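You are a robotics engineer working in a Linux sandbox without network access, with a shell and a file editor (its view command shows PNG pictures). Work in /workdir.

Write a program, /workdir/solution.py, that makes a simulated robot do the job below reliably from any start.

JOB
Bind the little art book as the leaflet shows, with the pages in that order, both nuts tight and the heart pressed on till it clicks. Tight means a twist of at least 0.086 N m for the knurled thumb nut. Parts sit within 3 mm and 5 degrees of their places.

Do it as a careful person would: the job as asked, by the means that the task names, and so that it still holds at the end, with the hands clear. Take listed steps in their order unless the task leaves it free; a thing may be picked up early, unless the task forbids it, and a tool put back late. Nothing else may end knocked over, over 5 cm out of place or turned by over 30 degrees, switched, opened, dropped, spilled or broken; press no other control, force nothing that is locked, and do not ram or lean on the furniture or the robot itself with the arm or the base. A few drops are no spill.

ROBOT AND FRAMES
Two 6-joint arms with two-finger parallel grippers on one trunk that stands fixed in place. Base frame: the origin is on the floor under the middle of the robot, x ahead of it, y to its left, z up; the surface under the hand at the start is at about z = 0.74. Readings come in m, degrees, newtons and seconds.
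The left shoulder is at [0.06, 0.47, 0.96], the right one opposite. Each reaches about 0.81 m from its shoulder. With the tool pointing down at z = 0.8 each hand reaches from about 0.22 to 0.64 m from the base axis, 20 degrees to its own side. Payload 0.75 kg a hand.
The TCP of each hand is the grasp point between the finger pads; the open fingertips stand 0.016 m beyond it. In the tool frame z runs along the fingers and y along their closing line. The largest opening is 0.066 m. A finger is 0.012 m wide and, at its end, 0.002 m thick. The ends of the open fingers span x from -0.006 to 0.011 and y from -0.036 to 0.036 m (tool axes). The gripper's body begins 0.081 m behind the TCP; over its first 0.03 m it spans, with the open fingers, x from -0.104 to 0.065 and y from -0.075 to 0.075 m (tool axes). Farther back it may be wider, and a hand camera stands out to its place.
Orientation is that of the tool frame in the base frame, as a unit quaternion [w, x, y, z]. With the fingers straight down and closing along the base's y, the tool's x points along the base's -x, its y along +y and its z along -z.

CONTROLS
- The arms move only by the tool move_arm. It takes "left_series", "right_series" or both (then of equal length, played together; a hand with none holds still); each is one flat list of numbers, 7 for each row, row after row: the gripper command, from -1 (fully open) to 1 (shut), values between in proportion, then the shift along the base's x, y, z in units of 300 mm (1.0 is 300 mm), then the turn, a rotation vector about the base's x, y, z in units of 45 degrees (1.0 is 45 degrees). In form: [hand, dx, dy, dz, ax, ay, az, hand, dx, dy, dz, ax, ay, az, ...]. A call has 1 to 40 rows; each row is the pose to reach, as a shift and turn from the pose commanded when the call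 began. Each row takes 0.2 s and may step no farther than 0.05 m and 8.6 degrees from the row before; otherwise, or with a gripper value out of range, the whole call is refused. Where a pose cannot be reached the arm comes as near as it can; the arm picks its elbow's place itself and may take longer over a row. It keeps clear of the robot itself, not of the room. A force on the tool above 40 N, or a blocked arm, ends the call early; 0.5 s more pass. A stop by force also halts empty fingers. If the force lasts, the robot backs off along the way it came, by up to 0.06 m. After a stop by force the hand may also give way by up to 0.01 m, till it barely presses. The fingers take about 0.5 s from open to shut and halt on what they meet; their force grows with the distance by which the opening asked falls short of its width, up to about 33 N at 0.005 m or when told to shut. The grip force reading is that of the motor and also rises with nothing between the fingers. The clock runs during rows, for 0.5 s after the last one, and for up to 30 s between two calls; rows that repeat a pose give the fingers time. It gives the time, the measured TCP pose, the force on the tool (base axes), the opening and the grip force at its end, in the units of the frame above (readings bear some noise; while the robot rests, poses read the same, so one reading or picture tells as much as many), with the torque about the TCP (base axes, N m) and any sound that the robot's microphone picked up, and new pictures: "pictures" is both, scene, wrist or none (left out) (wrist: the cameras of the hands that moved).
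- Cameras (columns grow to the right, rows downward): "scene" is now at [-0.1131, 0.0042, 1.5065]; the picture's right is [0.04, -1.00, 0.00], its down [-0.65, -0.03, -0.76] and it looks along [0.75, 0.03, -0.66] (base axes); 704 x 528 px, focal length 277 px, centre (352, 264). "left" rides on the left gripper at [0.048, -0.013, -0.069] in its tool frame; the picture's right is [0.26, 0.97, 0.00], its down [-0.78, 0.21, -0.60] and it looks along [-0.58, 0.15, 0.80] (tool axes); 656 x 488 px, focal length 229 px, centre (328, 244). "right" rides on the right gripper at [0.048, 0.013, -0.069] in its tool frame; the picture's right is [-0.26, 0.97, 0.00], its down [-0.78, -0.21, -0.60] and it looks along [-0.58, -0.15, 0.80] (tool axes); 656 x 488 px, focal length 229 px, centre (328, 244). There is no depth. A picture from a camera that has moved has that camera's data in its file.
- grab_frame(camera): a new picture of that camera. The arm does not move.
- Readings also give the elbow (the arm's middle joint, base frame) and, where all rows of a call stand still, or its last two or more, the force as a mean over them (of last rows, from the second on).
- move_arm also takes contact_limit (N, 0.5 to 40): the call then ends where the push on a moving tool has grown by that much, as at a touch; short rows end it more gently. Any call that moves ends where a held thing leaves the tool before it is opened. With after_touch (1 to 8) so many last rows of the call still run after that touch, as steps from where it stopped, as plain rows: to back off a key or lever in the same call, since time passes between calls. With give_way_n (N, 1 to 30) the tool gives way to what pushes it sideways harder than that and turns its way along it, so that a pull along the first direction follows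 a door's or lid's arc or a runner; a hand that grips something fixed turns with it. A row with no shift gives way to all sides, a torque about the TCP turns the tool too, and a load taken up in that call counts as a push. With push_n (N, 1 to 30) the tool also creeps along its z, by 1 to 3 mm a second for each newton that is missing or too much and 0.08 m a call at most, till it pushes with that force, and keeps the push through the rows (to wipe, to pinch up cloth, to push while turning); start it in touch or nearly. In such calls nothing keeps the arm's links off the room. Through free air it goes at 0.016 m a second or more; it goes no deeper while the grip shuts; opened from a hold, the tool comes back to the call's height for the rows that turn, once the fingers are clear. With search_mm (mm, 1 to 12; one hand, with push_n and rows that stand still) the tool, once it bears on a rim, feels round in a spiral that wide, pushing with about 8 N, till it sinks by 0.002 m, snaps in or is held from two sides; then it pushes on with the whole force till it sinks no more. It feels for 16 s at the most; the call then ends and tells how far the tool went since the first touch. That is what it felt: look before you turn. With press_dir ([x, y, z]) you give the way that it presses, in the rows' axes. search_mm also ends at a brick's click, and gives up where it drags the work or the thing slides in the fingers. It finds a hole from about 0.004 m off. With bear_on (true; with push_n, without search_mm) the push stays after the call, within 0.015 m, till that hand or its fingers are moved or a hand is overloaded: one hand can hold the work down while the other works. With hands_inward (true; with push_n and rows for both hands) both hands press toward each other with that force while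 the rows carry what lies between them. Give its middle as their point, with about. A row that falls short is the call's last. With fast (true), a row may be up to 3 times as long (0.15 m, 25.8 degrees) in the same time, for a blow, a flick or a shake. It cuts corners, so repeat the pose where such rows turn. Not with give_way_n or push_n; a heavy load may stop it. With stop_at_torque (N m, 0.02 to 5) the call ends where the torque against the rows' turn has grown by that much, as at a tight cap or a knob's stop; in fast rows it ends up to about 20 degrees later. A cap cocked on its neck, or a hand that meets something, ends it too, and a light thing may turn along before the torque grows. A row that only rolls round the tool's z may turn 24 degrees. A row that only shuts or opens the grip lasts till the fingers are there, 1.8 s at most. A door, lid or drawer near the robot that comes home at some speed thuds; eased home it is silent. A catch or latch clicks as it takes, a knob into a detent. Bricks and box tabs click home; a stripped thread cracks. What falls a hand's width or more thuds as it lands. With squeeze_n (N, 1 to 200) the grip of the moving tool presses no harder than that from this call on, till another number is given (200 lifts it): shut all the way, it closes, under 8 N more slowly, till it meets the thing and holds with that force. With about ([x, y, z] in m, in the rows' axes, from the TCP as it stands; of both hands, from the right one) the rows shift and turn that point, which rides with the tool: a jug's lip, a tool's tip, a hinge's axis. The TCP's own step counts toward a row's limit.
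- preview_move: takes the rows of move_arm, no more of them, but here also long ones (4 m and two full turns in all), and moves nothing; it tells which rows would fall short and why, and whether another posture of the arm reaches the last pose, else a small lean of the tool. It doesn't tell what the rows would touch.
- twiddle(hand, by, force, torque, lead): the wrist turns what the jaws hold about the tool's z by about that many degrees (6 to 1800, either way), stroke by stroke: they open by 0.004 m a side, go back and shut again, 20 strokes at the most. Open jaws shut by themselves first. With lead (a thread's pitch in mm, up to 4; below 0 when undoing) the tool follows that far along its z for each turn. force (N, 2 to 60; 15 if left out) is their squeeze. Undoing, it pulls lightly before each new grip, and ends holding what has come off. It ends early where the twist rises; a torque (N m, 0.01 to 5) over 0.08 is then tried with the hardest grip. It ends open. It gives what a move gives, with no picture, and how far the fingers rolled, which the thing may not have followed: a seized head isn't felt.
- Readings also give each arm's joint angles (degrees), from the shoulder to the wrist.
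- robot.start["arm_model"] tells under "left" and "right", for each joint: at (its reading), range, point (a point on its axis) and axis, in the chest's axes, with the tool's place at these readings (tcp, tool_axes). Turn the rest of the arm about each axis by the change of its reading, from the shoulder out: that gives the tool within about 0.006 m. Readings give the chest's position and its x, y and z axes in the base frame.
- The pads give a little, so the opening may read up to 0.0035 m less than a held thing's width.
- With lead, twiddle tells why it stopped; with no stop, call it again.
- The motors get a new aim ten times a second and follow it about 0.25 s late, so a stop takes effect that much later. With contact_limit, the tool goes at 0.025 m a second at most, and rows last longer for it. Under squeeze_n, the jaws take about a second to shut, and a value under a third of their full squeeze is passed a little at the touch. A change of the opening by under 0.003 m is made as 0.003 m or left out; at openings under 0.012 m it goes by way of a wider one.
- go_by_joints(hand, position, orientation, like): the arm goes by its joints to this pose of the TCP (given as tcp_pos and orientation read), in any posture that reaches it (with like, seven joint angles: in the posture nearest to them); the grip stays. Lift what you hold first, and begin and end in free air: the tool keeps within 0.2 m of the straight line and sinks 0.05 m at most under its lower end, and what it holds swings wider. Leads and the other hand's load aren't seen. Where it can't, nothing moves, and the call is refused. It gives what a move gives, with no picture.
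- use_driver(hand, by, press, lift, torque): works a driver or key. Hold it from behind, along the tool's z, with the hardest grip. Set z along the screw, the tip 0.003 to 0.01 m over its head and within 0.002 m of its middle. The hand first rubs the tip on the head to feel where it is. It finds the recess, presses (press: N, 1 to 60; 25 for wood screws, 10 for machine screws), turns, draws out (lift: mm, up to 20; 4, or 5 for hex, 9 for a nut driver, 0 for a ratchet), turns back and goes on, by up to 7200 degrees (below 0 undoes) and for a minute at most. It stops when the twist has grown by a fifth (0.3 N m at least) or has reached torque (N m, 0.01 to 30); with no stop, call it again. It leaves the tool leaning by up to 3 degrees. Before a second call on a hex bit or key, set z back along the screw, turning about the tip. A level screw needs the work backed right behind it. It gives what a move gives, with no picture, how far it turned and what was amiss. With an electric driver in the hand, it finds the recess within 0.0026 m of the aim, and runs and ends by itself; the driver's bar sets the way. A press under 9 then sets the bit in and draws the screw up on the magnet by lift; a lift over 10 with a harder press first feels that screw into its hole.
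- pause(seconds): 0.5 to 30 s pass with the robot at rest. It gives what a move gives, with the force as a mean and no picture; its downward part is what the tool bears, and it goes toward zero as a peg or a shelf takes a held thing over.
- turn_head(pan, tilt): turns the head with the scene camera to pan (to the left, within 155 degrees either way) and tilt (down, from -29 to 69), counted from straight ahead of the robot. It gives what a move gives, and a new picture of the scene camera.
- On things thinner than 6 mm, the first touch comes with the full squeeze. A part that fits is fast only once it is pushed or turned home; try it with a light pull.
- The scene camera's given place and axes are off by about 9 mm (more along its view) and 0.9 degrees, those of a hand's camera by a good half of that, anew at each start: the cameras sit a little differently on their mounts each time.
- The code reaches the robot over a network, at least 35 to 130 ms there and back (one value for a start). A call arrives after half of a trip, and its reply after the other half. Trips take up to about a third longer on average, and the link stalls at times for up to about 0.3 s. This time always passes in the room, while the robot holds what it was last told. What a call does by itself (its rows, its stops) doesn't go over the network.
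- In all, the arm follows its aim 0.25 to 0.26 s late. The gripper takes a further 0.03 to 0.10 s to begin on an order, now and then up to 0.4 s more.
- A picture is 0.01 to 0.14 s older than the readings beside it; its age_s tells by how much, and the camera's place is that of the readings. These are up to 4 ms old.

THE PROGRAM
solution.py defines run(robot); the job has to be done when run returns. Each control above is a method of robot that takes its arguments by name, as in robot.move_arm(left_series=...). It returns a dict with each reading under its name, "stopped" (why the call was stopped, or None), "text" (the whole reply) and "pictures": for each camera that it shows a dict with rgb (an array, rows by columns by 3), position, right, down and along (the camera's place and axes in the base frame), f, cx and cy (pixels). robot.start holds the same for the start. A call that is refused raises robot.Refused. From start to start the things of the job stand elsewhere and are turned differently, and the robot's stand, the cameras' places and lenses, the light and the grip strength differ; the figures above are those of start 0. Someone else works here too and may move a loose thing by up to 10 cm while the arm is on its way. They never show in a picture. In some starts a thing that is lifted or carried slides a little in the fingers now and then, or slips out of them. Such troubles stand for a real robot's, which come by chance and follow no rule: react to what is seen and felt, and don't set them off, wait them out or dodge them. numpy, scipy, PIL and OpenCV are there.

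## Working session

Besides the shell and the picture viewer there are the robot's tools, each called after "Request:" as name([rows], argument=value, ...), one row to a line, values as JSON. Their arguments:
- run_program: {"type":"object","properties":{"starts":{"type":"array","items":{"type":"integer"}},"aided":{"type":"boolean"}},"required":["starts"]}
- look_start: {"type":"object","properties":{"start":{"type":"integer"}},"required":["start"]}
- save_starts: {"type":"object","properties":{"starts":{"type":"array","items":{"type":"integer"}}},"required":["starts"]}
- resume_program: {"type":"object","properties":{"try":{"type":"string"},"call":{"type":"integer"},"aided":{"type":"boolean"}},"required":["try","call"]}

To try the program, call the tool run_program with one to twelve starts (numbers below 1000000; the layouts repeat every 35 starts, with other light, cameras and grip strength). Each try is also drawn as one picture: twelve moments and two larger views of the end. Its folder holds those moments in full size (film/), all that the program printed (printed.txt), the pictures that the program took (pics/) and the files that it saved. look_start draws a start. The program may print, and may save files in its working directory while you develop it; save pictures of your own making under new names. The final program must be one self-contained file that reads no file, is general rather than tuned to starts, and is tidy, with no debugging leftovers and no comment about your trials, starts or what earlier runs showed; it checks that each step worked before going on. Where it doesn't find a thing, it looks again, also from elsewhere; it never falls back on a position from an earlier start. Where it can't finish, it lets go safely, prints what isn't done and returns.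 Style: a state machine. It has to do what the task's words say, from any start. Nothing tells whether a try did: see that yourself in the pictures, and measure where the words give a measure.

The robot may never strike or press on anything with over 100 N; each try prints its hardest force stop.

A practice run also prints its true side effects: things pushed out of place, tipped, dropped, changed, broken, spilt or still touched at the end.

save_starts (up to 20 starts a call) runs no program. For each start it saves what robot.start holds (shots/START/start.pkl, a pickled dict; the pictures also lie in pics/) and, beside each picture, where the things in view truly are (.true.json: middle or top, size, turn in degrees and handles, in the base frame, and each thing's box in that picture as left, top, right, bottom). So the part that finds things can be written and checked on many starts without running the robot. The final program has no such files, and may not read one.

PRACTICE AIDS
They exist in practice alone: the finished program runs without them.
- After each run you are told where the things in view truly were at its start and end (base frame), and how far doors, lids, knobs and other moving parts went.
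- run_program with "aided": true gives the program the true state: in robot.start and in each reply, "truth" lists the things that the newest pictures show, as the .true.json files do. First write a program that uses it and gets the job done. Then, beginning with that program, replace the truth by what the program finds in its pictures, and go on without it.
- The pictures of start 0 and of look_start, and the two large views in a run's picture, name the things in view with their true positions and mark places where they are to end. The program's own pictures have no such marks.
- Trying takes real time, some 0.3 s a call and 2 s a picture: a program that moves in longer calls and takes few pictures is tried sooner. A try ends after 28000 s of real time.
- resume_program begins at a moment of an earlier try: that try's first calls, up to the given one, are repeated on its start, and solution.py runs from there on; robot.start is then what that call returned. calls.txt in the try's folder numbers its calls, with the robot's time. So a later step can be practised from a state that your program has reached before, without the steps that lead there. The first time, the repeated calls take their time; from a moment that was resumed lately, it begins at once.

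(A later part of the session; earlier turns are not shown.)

```bash
cd /workdir; sed -n 312,350p src/g_job.py; cat src/a_core.py
```

```text
        fits = []
        for guess in self.top_guesses():
            fits.append(fit(views, self.top, guess, ANYHOW * [1, 1, 0.5, 1, 1, 1], (12, 6, 4, 2, 2)))
            if fits[-1][2] > 0.65:
                break
        pose, count, share = max(fits, key=lambda found: found[1])
        log("  book", len(fits), count, share, gap(self.top.pose, pose)[:3] * 1000, gap(self.top.pose, pose)[3:] / DEG)  #DEV
        if count < 15 or share < 0.45:
            raise Setback("the book is not where it was")
        self.place_book(levelled(pose) @ inverse(self.seats[self.top]))

    def aim_at_posts(self, view, posts=POSTS):
        """The frame between the tips, as they show in a picture or else as the uppermost board does."""
        undisturbed = self.top is not self.front and not self.setbacks
        tips = self.find_posts(view, posts) if undisturbed else None
        if tips is None:
            self.find_book([view])
            tips = self.find_posts(view, posts)
        return self.tips if tips is None else tips

    def beside_posts(self, goal, posts=POSTS):
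        """Bring the load near a goal, to where the camera sees the tips past it and past the fingers."""
        view, relief = self.in_hand(), self.relief()
        sight = cv2.distanceTransform(np.pad(view.clear, 1), cv2.DIST_L2, 3)
        points = apply(self.tips, np.concatenate([posts, posts - [0, 0, 6 * MM]]))
        steps, options = lattice(range(-90, 91, 6), range(-78, 79, 6), (20, 35, 50)), []
        for yaw in np.arange(-30, 31, 15):
            tool = goal @ turn("z", yaw * DEG) @ inverse(self.held)
            pixels = view.pixels(apply(inverse(tool @ self.arm.camera_in_tool()), points - steps[:, None]))
            margins = map_coordinates(sight, pixels.T[::-1] + 1, order=0).min(0)
            costs = np.linalg.norm(steps, axis=1) / MM + abs(yaw) + 8 * np.maximum(0, 14 - margins)
            options += [(cost, shift(*step) @ tool) for cost, step in zip(costs, steps)]
        for cost, pose in sorted(options, key=lambda option: option[0]):
            if self.arm.spare(pose) > 5 * MM and self.room(self.arm, pose, relief) > 10 * MM:
                log("  beside", cost, gap(goal, pose @ self.held)[:3] * 1000, gap(goal, pose @ self.held)[5] / DEG)  #DEV
                return self.travel(pose)
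        raise Setback("the hand cannot get near the posts")

    def facing(self, pose):
"""Bind the art book: stack pages, spacers and front cover on the posts, screw on the nuts, press on the heart."""

import contextlib
import functools
import itertools
from dataclasses import dataclass, replace
from enum import Enum, auto

import cv2
import numpy as np
from scipy.ndimage import gaussian_filter1d, map_coordinates
from scipy.spatial.transform import Rotation

np.set_printoptions(linewidth=200, suppress=True)  #DEV
MM = 0.001
DEG = np.pi / 180


def log(*a):  #DEV
    with open("notes.txt", "a") as f:  #DEV
        print(*[np.round(x, 2) if isinstance(x, (np.ndarray, float, np.floating)) else x for x in a], file=f)  #DEV


class Setback(Exception):
    """A step has not worked; the state machine decides how to go on."""


# ---------------------------------------------------------------------------------------------
# Poses, as 4 x 4 matrices
# ---------------------------------------------------------------------------------------------

def shift(x=0.0, y=0.0, z=0.0):
    pose = np.eye(4)
    pose[:3, 3] = x, y, z
    return pose


def turn(axis, angle):
    i, j = {"x": (1, 2), "y": (2, 0), "z": (0, 1)}[axis]
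    pose = np.eye(4)
    pose[i, i] = pose[j, j] = np.cos(angle)
    pose[j, i], pose[i, j] = np.sin(angle), -np.sin(angle)
    return pose


def rigid(position, rotation):
    pose = shift(*position)
    pose[:3, :3] = rotation
    return pose


def nudge(step):
    """The pose for a shift (step[:3]) and a rotation vector (step[3:])."""
    return rigid(step[:3], cv2.Rodrigues(np.array(step[3:], float))[0])


def inverse(pose):
    return rigid(-pose[:3, 3] @ pose[:3, :3], pose[:3, :3].T)


def apply(pose, points):
    return np.asarray(points) @ pose[:3, :3].T + pose[:3, 3]


def gap(start, end):
    """Shift and rotation vector from one pose to another, in the axes that both are given in."""
    rotation = Rotation.from_matrix(end[:3, :3] @ start[:3, :3].T)
    return np.r_[end[:3, 3] - start[:3, 3], rotation.as_rotvec()]


def moved(pose, step):
    """The pose after a step as gap gives it."""
    return rigid(pose[:3, 3] + step[:3], nudge(step)[:3, :3] @ pose[:3, :3])


def level(x, y, z, yaw):
    return shift(x, y, z) @ turn("z", yaw)


def yaw_of(pose):
    return np.arctan2(pose[1, 0], pose[0, 0])


def levelled(pose):
    return level(*pose[:3, 3], yaw_of(pose))


def wrap(angle):
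    return (angle + np.pi) % (2 * np.pi) - np.pi


def distance(a, b):
    """Distance of two poses as seen from above."""
    return np.hypot(*(a[:2, 3] - b[:2, 3]))


def pointing(yaw, lean=0.0):
    """A tool that points down. At yaw 0 its camera is on the robot's side; a lean about the
    closing line takes the wrist toward the camera's side."""
    return turn("z", yaw) @ turn("y", np.pi - lean)


# ---------------------------------------------------------------------------------------------
# The arms
# ---------------------------------------------------------------------------------------------

UPPER_ARM = np.array([0.06, 0.0, 0.3])
FOREARM, HAND = 0.3, 0.1998
WRIST_REACH = 0.595
FULL_OPENING, ROLL_RANGE = 0.066, 158 * DEG
FINGERTIP, PAD_WIDTH = np.array([3.4, 0.0, 16.3]) * MM, 13 * MM
LINK_MASSES = 0.8, 0.7, 0.9
# A joint trails its aim by sag + sense * friction; both grow with the joint's load (deg, deg / N m).
SAG = np.array([[0, -0.146, 0.457, 0.016, 0, 0], [0, -0.139, -0.3, -0.67, -0.24, 0]]) * DEG
COMPLIANCE = np.array([1.2, 0.22, 0.27, 1.0, 0.35, 7.0]) * DEG
FRICTION = np.array([[0.18, 0.104, 0.2, 0.05, 0.05, 0.3], [0, 0.081, 0.053, 0.34, 0.39, 0]]) * DEG


def pose_read(reply, side):
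    w, x, y, z = reply[side + "_orientation"]
    return rigid(reply[side + "_tcp_pos"], Rotation.from_quat([x, y, z, w]).as_matrix())


def camera_given(picture):
    axes = np.array([picture["right"], picture["down"], picture["along"]]).T
    return rigid(picture["position"], Rotation.from_matrix(axes).as_matrix())


class Arm:
    """One arm: its kinematics, the flaws of its readings, and moves that make up for friction."""

    # The flaws are what the readings do not show: joint zeros, the shoulder's pose, the camera's mount.
    spread = np.r_[[3 * DEG] * 6, [6 * MM] * 3, [0.5 * DEG] * 3, [5 * MM] * 3, [0.5 * DEG] * 3]

    def __init__(self, robot, side):
        self.robot, self.side = robot, side
        self.sign = 1 if side == "left" else -1
        model = robot.start["arm_model"][side]
        self.shoulder = np.round(np.add(robot.start["chest position"], model["point"][1]), 3)
        self.limits = np.delete(model["range"], 2, axis=0).T * DEG
        self.mount = rigid(
            np.array([47.8, -12.7 * self.sign, -69.4]) * MM,
            Rotation.from_matrix([[0.2559 * self.sign, -0.7756, -0.5772],
                                  [0.9667, 0.2053 * self.sign, 0.1528 * self.sign],
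                                  [0.0, -0.5969, 0.8022]]).as_matrix())
        self.flaws = np.zeros(18)
        self.grip, self.clicked = -1.0, False
        self.bias, self.pictures = np.zeros(3), 0
        self.extra_lag = {1: np.zeros(6), -1: np.zeros(6)}
        self.note(robot.start)
        self.lose_aim()

    # Kinematics

    def chain(self, q):
        """The frames of the six joints for the ideal arm; the last one is the tool's."""
        base = shift(*self.shoulder) @ turn("z", -self.sign * q[0])
        upper = base @ turn("y", q[1])
        elbow = upper @ shift(*UPPER_ARM) @ turn("y", q[2])
        fore = elbow @ shift(z=FOREARM) @ turn("z", -self.sign * q[3])
        wrist = fore @ turn("y", q[4])
        return base, upper, elbow, fore, wrist, wrist @ shift(z=HAND) @ turn("z", -self.sign * q[5])

    def ideal_joints(self, tool):
        wrist = tool[:3, 3] - HAND * tool[:3, 2] - self.shoulder
        span, upper = np.linalg.norm(wrist), np.linalg.norm(UPPER_ARM)
        kink = np.arctan2(UPPER_ARM[0], UPPER_ARM[2])
        bend = np.arccos(np.clip((span**2 - upper**2 - FOREARM**2) / (2 * upper * FOREARM), -1, 1))
        pan = np.arctan2(wrist[1], wrist[0])
        lift = (np.arccos(wrist[2] / span) - kink
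                - np.arctan2(FOREARM * np.sin(bend), upper + FOREARM * np.cos(bend)))
        rest = (turn("z", pan) @ turn("y", lift + bend + kink))[:3, :3].T @ tool[:3, :3]
        return np.array([-self.sign * pan, lift, bend + kink,
                         -self.sign * np.arctan2(rest[1, 2], rest[0, 2]),
                         np.arccos(np.clip(rest[2, 2], -1, 1)),
                         -self.sign * np.arctan2(rest[2, 1], -rest[2, 0])])

    def footing(self, flaws):
        return shift(*self.shoulder) @ nudge(flaws[6:12]) @ shift(*-self.shoulder)

    def tool_at(self, q, flaws=None):
        """Where the tool truly is when the joints read q."""
        flaws = self.flaws if flaws is None else flaws
        return self.footing(flaws) @ self.chain(q + flaws[:6])[-1]

    def camera_in_tool(self):
        return moved(self.mount, self.flaws[12:])

    def camera_at(self, q, flaws):
        return self.tool_at(q, flaws) @ moved(self.mount, flaws[12:])

    def joints_for(self, tool):
        """The joint readings that truly put the tool there."""
        return self.ideal_joints(inverse(self.footing(self.flaws)) @ tool) - self.flaws[:6]

    def spare(self, tool):
        """How much reach is left at that pose; negative where the arm cannot get there."""
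        q = self.joints_for(tool)
        margins = np.minimum(q - self.limits[0], self.limits[1] - q)
        if np.delete(margins, 1).min() < 4 * DEG:
            return -1.0
        wrist = apply(inverse(self.footing(self.flaws)) @ tool, [0, 0, -HAND])
        return min(WRIST_REACH - np.linalg.norm(wrist - self.shoulder),
                   WRIST_REACH - np.linalg.norm(self.chain(q)[3][:3, 3] - self.shoulder) + 6 * MM,
                   0.3 * (margins[1] - 0.7 * DEG), 0.2 * (q[4] - 9 * DEG))

    def outward(self, tool):
        """The level direction from the shoulder to the wrist."""
        way = (apply(tool, [0, 0, -HAND]) - self.shoulder) * [1, 1, 0]
        return way / np.linalg.norm(way)

    def drawn_in(self, tool):
        """That pose, moved toward the shoulder if it lies a little out of reach."""
        return shift(*self.outward(tool) * 1.3 * np.clip(self.spare(tool), -0.1, 0)) @ tool

    @property
    def tool(self):
        return self.tool_at(self.joints)

    def torques(self, frames, point, weight):
        """What a weight at a point does about each joint's axis."""
        axes = [frame[:3, 1] if k in (1, 2, 4) else -self.sign * frame[:3, 2] for k, frame in enumerate(frames)]
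        return (axes * np.cross(point - np.array(frames)[:, :3, 3], [0, 0, -weight])).sum(1)

    def lag(self, q, sense):
        """How far each joint's aim has to lie beyond q while the joint runs in that sense."""
        frames = self.chain(q)
        _, shoulder, elbow, wrist, *_ = (frame[:3, 3] for frame in frames)
        centres = (shoulder + elbow) / 2, (elbow + wrist) / 2, apply(frames[4], [0, 0, 0.08])
        load = sum(self.torques(frames, centre, 9.81 * mass) * (np.arange(6) < joints)
                   for mass, centre, joints in zip(LINK_MASSES, centres, (2, 3, 5)))
        extra = ((1 + sense) * self.extra_lag[1] + (1 - sense) * self.extra_lag[-1]) / 2
        return SAG[0] + SAG[1] * load + sense * (FRICTION[0] + FRICTION[1] * abs(load)) + extra

    # Moves

    def note(self, reply):
        """Take in a reply. Joint angles and tool pose are both rounded, so they are fitted together."""
        self.reply = reply
        q = np.delete(reply[self.side + "_joint angles"], 2) * DEG
        here, rounding = self.chain(q)[-1], np.array([0.1 * MM] * 3 + [0.115 * DEG] * 3)
        slopes = np.array([gap(here, self.chain(q + 1e-4 * unit)[-1]) / 1e-4 / rounding for unit in np.eye(6)]).T
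        miss = gap(here, shift(*self.bias) @ pose_read(reply, self.side)) / rounding
        self.joints = q + np.linalg.solve(slopes.T @ slopes + np.eye(6) / (0.1 * DEG) ** 2, slopes.T @ miss)
        self.opening = reply[self.side + "_grip_width"]
        self.force = np.array(reply[self.side + "_force"])  #DEV
        self.clicked |= any(sound in reply["text"] for sound in ("click", "snap"))
        if [l for l in reply["text"].split("\n") if "heard" in l]:  #DEV
            log("  SOUND", [l for l in reply["text"].split("\n") if not l.startswith(("left", "right", "chest", "head", "t:"))], [k for k in reply if not k.startswith(("left", "right"))])  #DEV
        return reply

    def photograph(self):
        """Take a picture. The camera's place in it shows by how much the tool's reading is biased."""
        picture = self.robot.grab_frame(camera=self.side)["pictures"][self.side]
        self.pictures += 1
        bias = gap(pose_read(self.reply, self.side), camera_given(picture) @ inverse(self.mount))[:3]
        self.bias += (np.clip(bias, -2 * MM, 2 * MM) - self.bias) / self.pictures
        return picture

    def lose_aim(self):
        """Rows count from the motors' last aim. After a stop it can only be estimated."""
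        self.sense, self.preload, self.aim_known = np.zeros(6), 0.0, False
        self.aim = self.chain(self.joints + self.lag(self.joints, self.sense))[-1]

    def take_aim(self):
        """Give the arm an absolute aim at its present place, so that later rows have a known origin."""
        self.lose_aim()
        self.aim_known = True
        x, y, z, w = Rotation.from_matrix(self.aim[:3, :3]).as_quat().tolist()
        self.note(self.robot.go_by_joints(hand=self.side, position=self.aim[:3, 3].tolist(), orientation=[w, x, y, z]))

    def play(self, aims, **options):
        """Play aims (poses of the ideal arm) as rows. Returns whether they ran without a stop on torque."""
        for first in range(0, len(aims), 40):
            rows = []
            for aim in aims[first:first + 40]:
                step = gap(self.aim, aim) / ([0.3] * 3 + [45 * DEG] * 3)
                rows += [float(self.grip), *np.round(step, 7).tolist()]
            self.note(self.robot.move_arm(**{self.side + "_series": rows}, **options))
            self.aim = aim
            stopped = self.reply["stopped"] or "out of reach" in self.reply["text"] and "out of reach"
            if stopped:
                log("   STOPPED", stopped, [line for line in self.reply["text"].split("\n") if "reach" in line])  #DEV
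                self.lose_aim()
                if "torque grew" in stopped:
                    return False
                raise Setback("a move was cut short: " + stopped)
        return True

    def line(self, start, end, shares):
        """Poses on the straight way between two others; the tool turns as the joints take it."""
        first, last = self.joints_for(start), self.joints_for(end)
        return [rigid(start[:3, 3] + share * (end - start)[:3, 3], self.tool_at(first + share * (last - first))[:3, :3])
                for share in shares]

    def glide(self, *goals, speed=0.12):
        """Take the tool along straight lines through true poses; good to a millimetre or two."""
        aims, here, self.preload = [self.aim], self.tool, 0.0
        q = start = last = self.joints
        for goal in goals:
            way, change = (goal - here)[:3, 3], self.joints_for(goal) - self.joints_for(here)
            rows = int(max(np.linalg.norm(way) / (0.2 * speed), abs(change).max() / (6 * DEG))) + 2
            for pose in self.line(here, goal, (1 - np.cos(np.linspace(0, np.pi, rows + 1)[1:])) / 2):
                q = self.joints_for(pose)
                running = abs(q - last) > 0.05 * DEG
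                self.sense, last = np.where(running, np.sign(q - last), self.sense), np.where(running, q, last)
                origin = aims[-1]
                step = gap(origin, self.chain(q + self.lag(q, self.sense))[-1])
                pieces = int(max(np.linalg.norm(step[:3]) / 0.045, np.linalg.norm(step[3:]) / (8 * DEG))) + 1
                aims += [moved(origin, step * (k + 1) / pieces) for k in range(pieces)]
            here = goal
        self.play(aims[1:])
        miss = np.clip(q - self.joints, -0.4 * DEG, 0.4 * DEG) * (abs(q - start) > 0.5 * DEG)
        for sense, extra in self.extra_lag.items():
            extra += 0.15 * miss * (self.sense == sense)

    def rise(self, height):
        self.glide(self.drawn_in(shift(z=height) @ self.tool), speed=0.07)

    def creep(self, step):
        """Shift the aim without turning it. The motors follow that far more finely than a turn,
        provided that the joints already run in that sense."""
        ideal = self.chain(self.joints)[-1]
        probes = [self.ideal_joints(shift(*unit * MM) @ ideal) for unit in np.eye(3)]
        slopes = np.array([self.tool_at(q)[:3, 3] - self.tool[:3, 3] for q in probes]).T / MM
        before = self.joints
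        self.play([shift(*np.linalg.solve(slopes, step)) @ self.aim])
        self.sense = np.where(abs(self.joints - before) > 0.15 * DEG, np.sign(self.joints - before), self.sense)

    def approach(self, tool):
        """Axes (outward, sideways, up) for coming down to a pose, and how steep the way has to be
        for the shoulder and the forearm's roll to run as they will in a descent after it."""
        outward = self.outward(tool)
        axes = np.array([outward, np.cross([0, 0, 1], outward), [0, 0, 1]])
        above = shift(*np.array([2, 0, 20]) * MM @ axes) @ tool
        out, side, up = (self.joints_for(above) - self.joints_for(shift(*-axis * MM) @ above) for axis in axes)
        axes[1] *= 1 if side[3] * up[3] > 0 else -1
        return axes, np.clip(1.3 * out[1] / max(-up[1], 1e-5), 1.5, 30)

    def home_in(self, goal, held, tolerance, tries=6):
        """Bring the frame `held` (given in the tool) onto goal. It comes down from one side, so that
        no joint has to reverse on the way or in a descent after it. Returns the sideways miss."""
        tool = goal @ inverse(held)
        axes, steepness = self.approach(tool)
        slant = np.array([min(1, 4 / steepness), 0.8, min(4, steepness)]) * MM
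        for left in reversed(range(tries)):
            self.glide(*(shift(*(lead * slant + [0, 0, rise * MM]) @ axes) @ tool for lead, rise in ((6.5, 11), (3, 7))),
                       speed=0.06)
            if left and abs(gap(self.tool @ held, goal)[5]) > tolerance / (50 * MM):
                continue
            for lead, rise in (1.5, 4.5), (0.7, 2.5), (0.35, 1), *[(0.25, -0.25 * min(4, steepness))] * 2:
                miss = axes @ gap(self.tool @ held, goal)[:3]
                step = np.minimum(miss + lead * slant + [0, 0, rise * MM], 0)
                step[0] = max(step[0], step[2] / steepness)
                log("      home", lead, miss * 1000)  #DEV
                if step[2] < -0.6 * MM:
                    self.creep(step @ axes)
            miss = np.hypot(*gap(self.tool @ held, goal)[:2])
            log("    homed", self.side, round(steepness, 1), axes @ gap(self.tool @ held, goal)[:3] * 1000, gap(self.tool @ held, goal)[3:] / DEG)  #DEV
            if miss < tolerance:
                break
        return miss

    def sink(self, depth, stride=5 * MM):
        """Go straight down by depth, or till something bears the hand. Returns what is left of the way."""
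        goal = self.tool[2, 3] - depth
        while (left := self.tool[2, 3] - goal) > 0.5 * MM and self.preload < 3 * MM:
            step = min(left, stride)
            self.creep([0, 0, -step])
            self.preload = max(0.0, self.preload + step - left + self.tool[2, 3] - goal)
        return self.tool[2, 3] - goal

    def ease(self):
        """Take back a push, so that the hand stays where it is when it lets go."""
        if self.preload > 1.5 * MM:
            self.creep([0, 0, self.preload])
        self.preload = 0.0

    def wiggle(self, angle):
        """Roll the wrist to and fro, all else staying as it is."""
        height = self.tool[2, 3]
        self.play([self.aim @ turn("z", share * angle) for share in (1, 1, 0, -1, -1, 0, 1, 1, 0, -1, -1, 0)])
        self.preload = min(2 * MM, max(0.0, self.preload + self.tool[2, 3] - height))

    def bear_down(self, force, depth=0.0):
        """Push straight down with about that force on what the tool rests on, or will within depth."""
        q = self.joints_for(shift(z=-depth) @ self.tool)
        frames = self.chain(q + self.flaws[:6])
        self.sense, self.preload = np.zeros(6), 0.0
        q += self.lag(q, self.sense) + COMPLIANCE * self.torques(frames, frames[-1][:3, 3], force)
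        step = gap(self.aim, self.chain(q)[-1])
        rows = int(np.linalg.norm(step[:3]) / (3 * MM)) + 1
        self.play([moved(self.aim, step * (k + 1) / rows) for k in range(rows)])

    @property
    def twist(self):
        """The torque against screwing in, with the wrist's own friction."""
        return -np.dot(self.reply[self.side + "_ft_torque"], pose_read(self.reply, self.side)[:3, 2])

    def wound_back(self, tool):
        """That pose with the wrist rolled back as far as it goes, ready to screw something in."""
        return tool @ turn("z", self.sign * self.joints_for(tool)[5] - ROLL_RANGE)

    @property
    def roll_left(self):
        return ROLL_RANGE + self.sign * self.joints[5]

    def roll(self, angle, step, **options):
        """Roll the wrist as for screwing in. Returns whether it ran without a stop on torque."""
        rolls = np.linspace(0, angle, int(angle / step) + 2)[1:]
        return self.play([self.aim @ turn("z", roll) for roll in rolls], **options)

    def set_opening(self, opening):
        self.grip = float(np.clip(1 - 2 * opening / FULL_OPENING, -1, 1))
        self.play([self.aim] * 2)

    def squeeze(self, force):
        self.grip = 1.0
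        self.play([self.aim] * 2, squeeze_n=force)

    def grips(self, width):
        return self.grip == 1 and -4 * MM < self.opening - width < 2.5 * MM

    def release(self):
        self.set_opening(self.opening + 14 * MM)
```

```bash
cd /workdir; cat src/b_parts.py src/d_room.py; cat dev/drive.py
```

```text
# ---------------------------------------------------------------------------------------------
# The parts
# ---------------------------------------------------------------------------------------------

TABLE_TOP, MAT_TOP, RAIL_TOP = 0.74, 0.746, 0.753
POSTS = np.array([[-36.0, 0.0, 0.0], [36.0, 0.0, 0.0]]) * MM
PAGE_ORDER = "blue", "purple", "pink", "orange", "yellow", "green", "red"

# Colours and their shades as multiples of the mat's grey, and how much their brightness varies.
PALETTE = {
    "blue": (0.78, 1.27, 1.92, 0.3), "purple": (1.04, 0.62, 1.36, 0.3), "pink": (2.22, 1.13, 1.59, 0.3),
    "orange": (2.01, 1.11, 0.48, 0.3), "yellow": (2.2, 1.89, 0.61, 0.25), "green": (0.74, 1.3, 0.68, 0.3),
    "red": (1.74, 0.53, 0.48, 0.3), "white": (2.15, 2.08, 1.93, 0.25), "dark": (0.55, 0.55, 0.56, 0.2),
    "crimson": (1.8, 0.4, 0.78, 0.3), "deep crimson": (0.65, 0.1, 0.24, 0.35), "pale pink": (1.95, 1.45, 1.65, 0.25),
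    "brass": (1.3, 0.97, 0.29, 0.3), "dull brass": (0.48, 0.34, 0.07, 0.4), "bright brass": (2.4, 2.2, 1.2, 0.12),
    "umber": (0.2, 0.13, 0.04, 0.3),
    "mat": (1.0, 1.0, 1.0, 0.2), "wood": (1.62, 1.33, 0.93, 0.25), "black": (0.2, 0.2, 0.2, 0.3),
}
GREYS = ("white",), ("dark",)


def circle(x, radius, corners):
    angles = np.linspace(0, 2 * np.pi, corners, endpoint=False)
    return np.c_[x + radius * np.cos(angles), radius * np.sin(angles)]


class Shape:
    """A flat part, from the outlines of its top face in mm; its frame lies in that face.
    A board is seen by its top face, a chunky part by its whole silhouette."""

    def __init__(self, rim, thickness, holes=(), symmetry=1, chunky=False):
        self.thickness, self.symmetry, self.chunky = thickness * MM, symmetry, chunky
        self.outlines = [np.array(rim) * MM] + [hole[::-1] * MM for hole in holes]
        self.middle = np.r_[(self.outlines[0].min(0) + self.outlines[0].max(0)) / 2, 0]
        self.size = np.ptp(self.outlines[0], axis=0)
        points, tangents = [], []
        for outline in self.outlines:
            for start, side in zip(outline, np.roll(outline, -1, axis=0) - outline):
                count = int(np.linalg.norm(side) / (4.5 * MM)) + 1
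                points += [np.r_[start + side * (k + 0.5) / count, 0] for k in range(count)]
                tangents += [np.r_[side / np.linalg.norm(side), 0]] * count
        self.points, self.tangents = np.array(points), np.array(tangents)

    def contour(self, eye):
        """Points of the outline as seen from eye, their tangents, and the depth of the side face below them."""
        if not self.chunky:
            return self.points, self.tangents, self.thickness
        facing = (np.cross(self.tangents, [0, 0, 1]) * (eye - self.points)).sum(1) > 0
        return self.points - np.outer(facing, [0, 0, self.thickness]), self.tangents, 0.0


class Pins:
    """The upper ends of posts, with their tips in the plane of the frame."""

    radius, length = 2.4 * MM, 5 * MM

    def __init__(self, tips):
        self.tips = tips

    def contour(self, eye):
        points, tangents = [], []
        for tip in self.tips:
            bearing = np.arctan2(*(tip - eye)[1::-1])
            for angle in np.linspace(-90, 90, 9) * DEG:
                rim = shift(*tip) @ turn("z", bearing + angle) @ shift(self.radius, 0, -0.4 * MM)
                points, tangents = points + [rim[:3, 3]], tangents + [rim[:3, 1]]
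                for depth in np.linspace(0, self.length, 5)[1:] if abs(angle) > 89 * DEG else ():
                    points, tangents = points + [rim[:3, 3] - [0, 0, depth]], tangents + [[0, 0, -np.sign(angle)]]
        return np.array(points), np.array(tangents), 0.0


def rectangle(width):
    """A board's rim. Its origin is between the two holes, with x along the spine and y toward it."""
    return [[-55, 9 - width], [55, 9 - width], [55, 9], [-55, 9]]


def heart_outline():
    t = -np.radians(np.r_[15:165:10, 180, 205:355:10])
    return np.c_[16 * np.sin(t) ** 3, 13 * np.cos(t) - 5 * np.cos(2 * t) - 2 * np.cos(3 * t) - np.cos(4 * t)] * 30 / 32


HOLES = circle(-36, 3.25, 8), circle(36, 3.25, 8)
PAGE = Shape(rectangle(58), 2.5, HOLES)
SPACER = Shape(rectangle(18), 4.0, HOLES, symmetry=2)
FRONT_COVER = Shape(rectangle(58), 4.0)
BACK_COVER = Shape(rectangle(58), 6.0, chunky=True)
NUT = Shape(circle(0, 10.4, 32), 11.5, symmetry=12, chunky=True)
HEART = Shape(heart_outline(), 10.5, chunky=True)
MAT = Shape([[-400, -165], [400, -165], [400, 165], [-400, 165]], 6.0, chunky=True)
BOARDS = PAGE, SPACER, FRONT_COVER
POST_HEIGHT = 55 * MM
STUD = np.array([0.0, -28.0, 4.0]) * MM
HEART_SEAT = shift(*STUD[:2], HEART.thickness) @ shift(*-HEART.middle)


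def lattice(xs, ys, zs):
    return np.array(list(itertools.product(xs, ys, zs)), float) * MM


def ring(x, radius):
    return np.c_[circle(x, radius, 8), np.zeros(8)] * MM


ORNAMENTS = [lattice((20 * side, 50 * side), (-45, -15), [3]) for side in (-1, 1)]

# What tells a part from its likes: points of it, their colours if not its own, and how well these have to match.
FACE = np.concatenate([ring(x, 5.5) for x in (-36, 0, 36)])
MARKS = {
    PAGE: [(FACE, None, 0.5)],
    SPACER: [(FACE, None, 0.25)],
    FRONT_COVER: [(lattice([*range(-48, -16, 2), *range(17, 49, 2)], (-31, -29, -27), [0]), ("white", "wood"), 0.3),
                  (lattice(range(-48, 49, 8), (-14, -8), [0]), ("dark", "black"), 0.45),
                  (lattice(range(-48, 49, 8), [-43], [0]), ("dark", "black"), 0.45),
                  (lattice((-10, -7, 7, 10), (-30, -26), [0]), ("dark", "black", "crimson"), 0.45)],
    BACK_COVER: [(lattice((-36, 36), [0], range(15, 55, 2)), ("brass",), 0.12),
                 (lattice(range(-48, 49, 8), (-43, -14, -8), [0]), ("dark", "black"), 0.5)],
    NUT: [(lattice((-8, -4, 4, 8), (-6, 6), (-2, -8)), ("brass",), 0.25)],
    HEART: [(lattice((-8, -4, 4, 8), (-2, 2, 6), [0]), None, 0.3)],
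}


@dataclass(eq=False)
class Part:
    """A part and where it was last seen; it is lost while that is in doubt."""
    name: str
    shape: Shape
    colours: tuple
    pose: np.ndarray = None
    lost: bool = True
    on_posts: bool = False

    @property
    def middle(self):
        return apply(self.pose, self.shape.middle)

    def corners(self):
        """The corners of the body in its own frame."""
        return np.array([[x, y, z] for x, y in self.shape.outlines[0] for z in (0, -self.shape.thickness)])

    def lowest(self, pose):
        return apply(pose, self.corners())[:, 2].min()

    def underside(self):
        """Points all over the part's bottom face, in its own frame."""
        rim = self.shape.points - self.shape.middle
        return np.concatenate([rim, rim / 2]) + self.shape.middle - [0, 0, self.shape.thickness]
# ---------------------------------------------------------------------------------------------
# Room to move
# ---------------------------------------------------------------------------------------------

STAND_FRONT, STAND_TOP = 0.168, 0.83
BODY = np.array([[x, y, z] for z in (-75, -110, -160, -220) for x in np.linspace(-110, 70, 16)
                 for y in np.linspace(-80, 80, 15) if z == -75 or abs(y) == 80 or x in (-110, 70)]) * MM


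@functools.lru_cache
def hand_points(opening, fineness=8):
    lines = [np.linspace(a, b, fineness) for piece in FINGER_PIECES for a, b in itertools.combinations(piece, 2)]
    finger = np.concatenate(lines) * MM + [0, opening / 2, 0]
    return np.concatenate([finger, finger * [1, -1, 1], BODY])


def keeps_off_stand(arm, tool, opening):
    """The robot will not bring a hand, as it reckons it, close to its own stand."""
    if tool[0, 3] > 0.4:
        return True
    x, _, z = apply(arm.chain(arm.joints_for(tool))[-1], hand_points(opening)).T
    return not np.any((x < STAND_FRONT + 15 * MM) & (z < STAND_TOP + 15 * MM))


class Relief:
    """The heights of what is on the table, as a grid."""

    cell, low = 1.5 * MM, np.array([0.0, -0.7])

    def __init__(self, other=None):
        self.heights = np.full((700, 1100), TABLE_TOP, np.float32) if other is None else other.heights.copy()

    def cells(self, points):
        return np.clip(np.round((points[..., :2] - self.low) / self.cell), 0, [699, 1099]).astype(np.int32)

    def add(self, corners, margin, z=None):
        """Enter a convex body with a margin round it; it is as high as its highest corner."""
        hull = cv2.convexHull(self.cells(np.asarray(corners))[:, ::-1].copy())
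        mask = cv2.fillConvexPoly(np.zeros(self.heights.shape, np.uint8), hull, 1)
        cv2.polylines(mask, [hull], True, 1, max(1, round(2 * margin / self.cell)))
        np.maximum(self.heights, np.max(corners, axis=0)[2] if z is None else z, out=self.heights, where=mask > 0)

    def clearance(self, points):
        rows, columns = self.cells(points).T
        return (points[:, 2] - self.heights[rows, columns]).min()
"""dev only: runs the state machine with checkpoints, so that resume_program can go on from one."""
import sys; sys.path.insert(0,'/workdir/dev')
import book, pickle, traceback, os, io, time
from book import *
from harness import Recorder, Player
SH={k:getattr(book,k) for k in('PAGE','SPACER','FRONT_COVER','BACK_COVER','NUT','HEART')}
class Pk(pickle.Pickler):
    def persistent_id(s,o):
        if isinstance(o,(Recorder,Player)): return 'robot'
        if isinstance(o,Shape): return [k for k,v in SH.items() if v is o][0]
        if isinstance(o,Relief): return ('relief',__import__('zlib').compress(o.heights.tobytes(),1))
        if isinstance(o,State): return ('state',o.name)
def loads(b,robot):
    class U(pickle.Unpickler):
        def persistent_load(s,k):
            if k=='robot': return robot
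            if k[0]=='state': return State[k[1]]
            if k[0]=='relief':
                r=Relief(); r.heights=np.frombuffer(__import__('zlib').decompress(k[1]),np.float32).reshape(r.heights.shape).copy(); return r
            return SH[k]
    return U(io.BytesIO(b)).load()
def dumps(o):
    f=io.BytesIO(); Pk(f).dump(o); return f.getvalue()
def checkpoint(run,call,robot=None,state=None):
    return loads([b for n,s,b in pickle.load(open(f'/workdir/runs/{run}/ck.pkl','rb')) if n==call and state in(None,s)][-1],robot)
def drive(robot,resume=None,stop=lambda job,state:False,after=None,before=None):
    robot=Recorder(robot); base=0; cks=[]; t0=time.time()
    if resume:
        base=resume[1]; job,state=checkpoint(*resume[:2],robot,*resume[2:])
        for k,v in Binder(robot).__dict__.items(): job.__dict__.setdefault(k,v)
    else: job,state=Binder(robot),State.SURVEY
    try:
        if before: state=before(job,state) or state
        while state is not State.DONE and not stop(job,state):
            state=job.step(state)
            n=base+len(robot.log)-1; cks.append((n,state.name,dumps((job,state)))); log('@',n,state.name,int(time.time()-t0))
        if after: after(job)
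    except Exception:
        log(traceback.format_exc()); print(traceback.format_exc()[-300:])
    finally:
        open('base','w').write(str(base)); robot.save(); pickle.dump(cks,open('ck.pkl','wb'))
```

```bash
cd /workdir; cat src/c_vision.py
```

```text
# ---------------------------------------------------------------------------------------------
# Seeing
# ---------------------------------------------------------------------------------------------

# Two convex pieces of a finger in the tool's frame (mm), y counted outward from its pad.
FINGER_PIECES = (
    [[-3, 0, 16.3], [9.8, 0, 16.3], [8.2, 6, 11.2], [-23, 6, -54.5], [5.5, 4, -34.5], [24, 28, -53.5], [-35, 24, -71]],
    [[-11, 5.5, 0], [27, 20, -48], [28.5, 26, -47.5], [29, 8, -50.5], [26.5, 26, -54], [-9, 6, -66], [18, 27, -68.5],
     [-12, 5, -80], [-38, 40, -98.5]])


def likeness(colours, names):
    """For colours relative to the mat: the odds that they show one of these entries of the palette."""

    def traits(rgb):
        red, green, blue = np.moveaxis(np.log(np.asarray(rgb, np.float32) + 0.15), -1, 0)
        return red - green, blue - green, (red + green + blue) / 3

    seen, odds = traits(colours), {}
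    for entry, (*rgb, spread) in PALETTE.items():
        misses = [(a - b) / s for a, b, s in zip(seen, traits(rgb), (0.12, 0.12, spread))]
        odds[entry] = (1 + sum(miss**2 for miss in misses) / 6) ** -4
    return sum(odds[entry] for entry in odds if entry.split()[-1] in names) / (sum(odds.values()) + 0.002)


def presence(colours, names):
    """A measure that rises by about 1 at the edge of a part with these colours. White and dark
    parts differ from the mat in brightness alone; theirs works in light and shade alike. A shiny
    part has no colour of its own: it differs from what lies at the outer end of each row."""
    if not names:
        shades = np.log(np.maximum(colours, 0) + 0.15)
        return np.tanh(np.linalg.norm(shades - shades[:, -8:].mean(1, keepdims=True), axis=-1) / 0.8)
    if names not in GREYS:
        return likeness(colours, names)
    if names == ("white",):
        return np.log(np.clip(colours.min(-1), 0.55, 2.5)) / 0.9
    greyness = np.clip(1.6 - 5 * np.ptp(colours, axis=-1) / (colours.max(-1) + 0.15), 0, 1)
    return greyness * np.log(1.15 / np.clip(colours.max(-1), 0.3, 1.15)) / 0.45 - 0.3


# How far off a guess at a pose may be, along and about the part's axes.
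AT_REST = np.array([15 * MM, 15 * MM, 0.3 * MM, 0.002, 0.002, 0.2])
ANYHOW = np.array([10 * MM, 10 * MM, 4 * MM, 0.06, 0.06, 0.2])


class Head:
    """The scene camera; its flaws are a shift and a turn."""

    spread = np.r_[[30 * MM] * 3, [3 * DEG] * 3]

    def __init__(self):
        self.flaws = np.zeros(6)

    @staticmethod
    def camera_at(given, flaws):
        return moved(given, flaws)


class View:
    """A picture, with the head or arm that took it."""

    def __init__(self, picture, bearer):
        self.bearer, self.rgb = bearer, np.ascontiguousarray(picture["rgb"], np.uint8)
        self.focal, self.centre = picture["f"], np.array([picture["cx"], picture["cy"]]) - 0.5
        self.stance = camera_given(picture)
        if isinstance(bearer, Arm):
            self.stance, self.opening = bearer.ideal_joints(self.stance @ inverse(bearer.mount)), bearer.opening
        self.mask_fingers()

    def mask_fingers(self):
        self.clear = np.ones(self.rgb.shape[:2], np.uint8)
        if isinstance(self.bearer, Arm):
            mount = inverse(self.bearer.camera_in_tool())
            for piece, side in itertools.product(FINGER_PIECES, (1, -1)):
                self.hide(apply(mount, (np.array(piece) * MM + [0, self.opening / 2, 0]) * [1, side, 1]), 5)

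    @property
    def camera(self):
        return self.bearer.camera_at(self.stance, self.bearer.flaws)

    def pixels(self, points):
        """Project points that are given in the camera's frame."""
        return self.focal * points[..., :2] / np.maximum(points[..., 2:], 4 * MM) + self.centre

    def hide(self, corners, margin):
        """Mask a convex body, given by its corners in the camera's frame."""
        hull = cv2.convexHull(np.round(self.pixels(corners)).astype(np.int32))
        cv2.fillConvexPoly(self.clear, hull, 0)
        cv2.polylines(self.clear, [hull], True, 0, 2 * margin)

    def shows(self, points):
        """The share of some points in the room that are in clear sight."""
        seen = apply(inverse(self.camera), points)
        grid = np.clip(self.pixels(seen), -99, 9999).astype(np.float32)[None]
        return np.mean(cv2.remap(self.clear, grid, None, cv2.INTER_NEAREST)[0] * (seen[:, 2] > 20 * MM))

    def sample(self, pixels):
        """Colours relative to the mat at a grid of pixels, and whether these are in clear sight."""
        grid = np.clip(pixels, -99, 9999).astype(np.float32)
        colours = cv2.remap(self.rgb, grid, None, cv2.INTER_CUBIC, borderMode=cv2.BORDER_REPLICATE)
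        return colours / self.bearer.grey, cv2.remap(self.clear, grid, None, cv2.INTER_NEAREST) > 0


def mat_grey(views):
    """The colour of the mat in the pictures of one camera: the commonest grey on the table."""
    grid = np.stack(np.meshgrid(np.arange(0.3, 0.66, 0.004), np.arange(-0.3, 0.55, 0.004), MAT_TOP), -1)[:, :, 0]
    greys = []
    for view in views:
        view.bearer.grey = np.ones(3, np.float32)
        colours, clear = view.sample(view.pixels(apply(inverse(view.camera), grid)))
        top = colours.max(-1)
        greys.append(colours[clear & (top - colours.min(-1) < 0.22 * top) & (top > 65) & (top < 165)])
    return np.median(np.concatenate(greys), axis=0)


@dataclass
class Edges:
    """Points of a part, and for each a line in a picture on which it has been seen."""
    view: View
    points: np.ndarray
    pixels: np.ndarray
    normals: np.ndarray
    weights: np.ndarray
    expected: int

    def misses(self, seen):
        """The weighted misses in pixels, for the part at that pose in the camera's frame."""
        return ((self.view.pixels(apply(seen, self.points)) - self.pixels) * self.normals).sum(1) * self.weights


def find_edges(view, part, pose, reach):
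    """Search for a part's outline within reach pixels of where that pose puts it."""
    seen = inverse(view.camera) @ pose
    outline, tangents, depth = part.shape.contour(inverse(seen)[:3, 3])
    points = apply(seen, outline)
    pixels = view.pixels(points)
    along = view.pixels(apply(seen, outline + 0.1 * MM * tangents)) - pixels
    normals = np.c_[-along[:, 1], along[:, 0]] / (np.linalg.norm(along, axis=1, keepdims=True) + 1e-9)
    blur = max(1.2, reach / 5)
    step = blur / 3
    offsets = step * np.arange(-int(reach / step) - 7, int(reach / step) + 8)
    colours, clear = view.sample(pixels[:, None] + offsets[:, None] * normals[:, None])
    leaving = -7.5 * gaussian_filter1d(presence(colours, part.colours), 3, axis=1, order=1)
    contrast = np.linalg.norm(gaussian_filter1d(colours, 1.2, axis=1, order=1), axis=2)
    clear = cv2.erode(clear.astype(np.uint8), np.ones((1, 9), np.uint8))
    score = np.maximum(leaving, 0) * contrast * clear
    rows, best = np.arange(len(points)), 7 + (score * np.exp(-(offsets / reach) ** 2 / 2))[:, 7:-7].argmax(1)
    before, peak, after = (score[rows, best + k] for k in (-1, 0, 1))
    found = (leaving[rows, best] > 0.35) & (np.minimum(before, after) > 0) & (peak > np.maximum(before, after))
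    offset = offsets[best] + step * (after - before) / np.maximum(2 * (2 * peak - before - after), 1e-9)
    # Where a side face shows beside the top face, the edge is less sure.
    flank = ((view.pixels(points - depth * seen[:3, 2]) - pixels) * normals).sum(1)
    weights = 1 / np.hypot(blur / 4, 0.6 * np.maximum(flank, 0))
    in_sight = (clear[:, len(offsets) // 2] > 0) & (points[:, 2] > 20 * MM)
    found &= points[:, 2] > 20 * MM
    return Edges(view, outline[found], (pixels + offset[:, None] * normals)[found], normals[found],
                 weights[found], in_sight.sum())


def adjust(misses, start, spread, rounds):
    """Robust least squares; spread tells how far the values may be from zero."""
    values = np.array(start, float)
    for _ in range(rounds):
        miss = misses(values)
        slopes = np.array([misses(values + 1e-5 * unit) - miss for unit in np.eye(len(values))]).T / 1e-5
        step = np.zeros(len(values))
        for scale in (4.0, 2.0, 2.0):
            trust = 1 / (1 + ((miss + slopes @ step) / scale) ** 2)
            covariance = np.linalg.inv((slopes.T * trust) @ slopes + np.diag(np.asarray(spread) ** -2.0))
            step = -covariance @ (slopes.T @ (trust * miss) + values / np.square(spread))
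        values += step
    return values


def slid(pose, step):
    """A pose after a shift (step[:2]) and a turn (step[2]) in its own plane."""
    return pose @ level(step[0], step[1], 0, step[2])


def calibrate(views, parts, reaches):
    """Fit the flaws of the arms and cameras, and the poses of parts at rest, to all the pictures."""
    bearers = list(dict.fromkeys(view.bearer for view in views))
    cuts = np.cumsum([len(bearer.flaws) for bearer in bearers])
    spread = np.concatenate([bearer.spread for bearer in bearers] + [[20 * MM, 20 * MM, 0.2]] * len(parts))
    for reach in reaches:
        found = {view: [(k, edges) for k, part in enumerate(parts)
                        for edges in [find_edges(view, part, part.pose, reach)] if len(edges.points) > 8]
                 for view in views}
        cameras = {}

        def unpack(values):
            *flaws, steps = np.split(values, cuts)
            return dict(zip(bearers, flaws)), [slid(p.pose, step) for p, step in zip(parts, steps.reshape(-1, 3))]

        def misses(values):
            flaws, poses = unpack(values)
            result = []
            for view, sightings in found.items():
                key = view, flaws[view.bearer].tobytes()
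                if key not in cameras:
                    cameras[key] = inverse(view.bearer.camera_at(view.stance, flaws[view.bearer]))
                result += [edges.misses(cameras[key] @ poses[k]) for k, edges in sightings]
            return np.concatenate(result)

        start = np.concatenate([bearer.flaws for bearer in bearers] + [np.zeros(3 * len(parts))])
        values = adjust(misses, start, spread, rounds=1)
        miss = misses(values)
        flaws, poses = unpack(values)
        for bearer in bearers:
            bearer.flaws = flaws[bearer]
        for part, pose in zip(parts, poses):
            part.pose = pose
        for view in views:
            view.mask_fingers()
    return miss


class Plan:
    """A level patch of the table seen from straight above, pieced together from several views."""

    def __init__(self, views, low, high, z, cell):
        self.low, self.z, self.cell = np.array(low[:2]), z, cell
        xs, ys = (np.arange(a, b, cell) for a, b in zip(low[:2], high[:2]))
        self.grid = np.stack(np.meshgrid(xs, ys, z), -1)[:, :, 0]
        total, weight = np.zeros(self.grid.shape, np.float32), np.zeros(self.grid.shape[:2], np.float32)
        for view in views:
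            camera = view.camera
            points = apply(inverse(camera), self.grid)
            colours, clear = view.sample(view.pixels(points))
            distances = np.linalg.norm(points, axis=2)
            share = clear * (points[..., 2] > 20 * MM) * ((camera[2, 3] - z) / distances**2 / 5) ** 4
            total, weight = total + colours * share[..., None], weight + share
        self.known = weight > 1e-5
        self.colours = (total / np.maximum(weight, 1e-9)[..., None]).astype(np.float32)

    def stamp(self, shape, yaw, radius):
        """The top face of a shape, turned by yaw about its middle, as a picture."""
        picture = np.zeros((2 * radius + 1, 2 * radius + 1), np.uint8)
        outlines = [((outline - shape.middle[:2]) @ turn("z", yaw)[:2, :2].T / self.cell + radius) * 16
                    for outline in shape.outlines]
        return cv2.fillPoly(picture, [np.round(outline).astype(np.int32) for outline in outlines], 1, shift=4)

    def within(self, shape, pose, margin):
        """The cells that lie in the box round a shape."""
        local = apply(inverse(pose), self.grid) - shape.middle
        return (abs(local[..., :2]) < shape.size / 2 + margin).all(-1)

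    def spot(self, part, count, taken, measure):
        """The best places for a part, outside the cells that are taken: where a measure of its
        colour is high inside its outline and low round it."""
        shape, known = part.shape, (self.known & ~taken).astype(np.float32)
        like = measure(self.colours, part.colours).astype(np.float32) * known
        band = max(2, round(5 * MM / self.cell))
        radius = int(np.linalg.norm(shape.size) / 2 / self.cell) + band + 1
        disc = cv2.getStructuringElement(cv2.MORPH_ELLIPSE, (2 * band + 1,) * 2)
        best, best_yaw = np.full(like.shape, -1.0), np.zeros(like.shape)
        for yaw in np.arange(0, 2 * np.pi / shape.symmetry, max(6 * DEG, 3 / radius)):
            face = self.stamp(shape, yaw, radius)
            means, sight = [], 1.0
            for zone, enough in (face - cv2.erode(face, disc, iterations=2), 0.75), (cv2.dilate(face, disc) - face, 0.5):
                kernel = (zone / zone.sum()).astype(np.float32)
                alike, seen = (cv2.filter2D(a, -1, kernel, borderType=cv2.BORDER_CONSTANT) for a in (like, known))
                means.append(alike / np.maximum(seen, 0.05))
                sight = sight * np.minimum(seen / enough, 1) ** 2
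            score = (means[0] - means[1]) * sight
            best, best_yaw = np.maximum(best, score), np.where(score > best, yaw, best_yaw)
        places = []
        for _ in range(count):
            cell = np.unravel_index(best.argmax(), best.shape)
            pose = level(*self.grid[cell], best_yaw[cell]) @ shift(*-shape.middle)
            places.append((best[cell], pose))
            best[self.within(shape, pose, 0.4 * shape.size)] = -1
        return places


def fit(views, part, guess, spread, reaches=(8, 4, 2), axes=np.eye(4)):
    """Refine a part's pose; spread tells how far off the guess may be, along and about some axes on
    the part. Also gives the number of edge points that agree, and their share of those in sight."""
    cameras, step, back = [inverse(view.camera) for view in views], np.zeros(6), inverse(axes)

    def placed(trial):
        return guess @ axes @ nudge(trial) @ back

    for reach in reaches:
        found = [find_edges(view, part, placed(step), reach) for view in views]

        def misses(trial):
            pose = placed(trial)
            return np.concatenate([edges.misses(camera @ pose) for edges, camera in zip(found, cameras)])

        step = adjust(misses, step, spread, rounds=2)
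    agreeing = np.sum(abs(misses(step)) < 2.5)
    return placed(step), agreeing, agreeing / max(1, sum(edges.expected for edges in found))


def colours_at(views, pose, points):
    """The colours at some points of a part, from all the pictures that show them."""
    samples = [view.sample(view.pixels(apply(inverse(view.camera) @ pose, points))[None]) for view in views]
    return np.concatenate([colours[clear] for colours, clear in samples])


def holes_seen(views, pose):
    """How much the fainter of a board's holes stands out from the face round it."""
    contrasts = []
    for x in -36, 36:
        hole, face = (np.log(colours_at(views, pose, ring(x, radius)) + 0.15) for radius in (1.3, 5.5))
        if len(hole) and len(face):
            contrasts.append(np.linalg.norm(hole - np.median(face, axis=0), axis=1).mean())
    return min(contrasts, default=0.0)


def marks_seen(views, part, pose):
    """How well each of a part's marks shows at that pose, as a multiple of what is needed.
    The first is the one that tells which way round it lies."""
    marks = []
    if part.shape in (PAGE, SPACER):
        marks.append(1.5 + np.cos(yaw_of(pose) - yaw_of(part.pose)) if part.on_posts else holes_seen(views, pose) / 0.35)
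    for points, names, needed in MARKS[part.shape]:
        colours = colours_at(views, pose, points)
        marks.append(likeness(colours, names or part.colours).mean() / needed if len(colours) else 0.0)
    return marks


def right_way_round(views, part, pose):
    """A board's outline fits in two ways; its marks tell which is the true one."""
    turned = pose @ shift(*part.shape.middle) @ turn("z", np.pi) @ shift(*-part.shape.middle)
    two_ways = part.shape in (PAGE, FRONT_COVER, BACK_COVER) or part.on_posts
    return turned if two_ways and marks_seen(views, part, turned)[0] > marks_seen(views, part, pose)[0] else pose


def examine(views, part, guess):
    """The pose of a part that lies near a guess, or None if the pictures do not show it there."""
    middle = apply(guess, part.shape.middle)
    views = sorted((view for view in views if view.shows(middle[None])),
                   key=lambda view: np.linalg.norm(view.camera[:3, 3] - middle))[:6]
    if not views:
        return None
    free = np.array([1, 1, 1, 1, 1, 1e-3 if part.shape is NUT else 1])
    pose = right_way_round(views, part, fit(views, part, guess, AT_REST * free, (14, 8, 5))[0])
    pose, count, share = fit(views, part, pose, ANYHOW * free, (6, 4, 2, 2))
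    log("   examine", part.name, len(views), count, share, np.array(marks_seen(views, part, pose)), pose[:3, 3] * 1000, Rotation.from_matrix(pose[:3, :3]).as_euler("xyz") / DEG)  #DEV
    sure = count >= 12 and share > 0.4 and min(marks_seen(views, part, pose)) > 1
    return pose if sure and pose[2, 3] > TABLE_TOP else None
```

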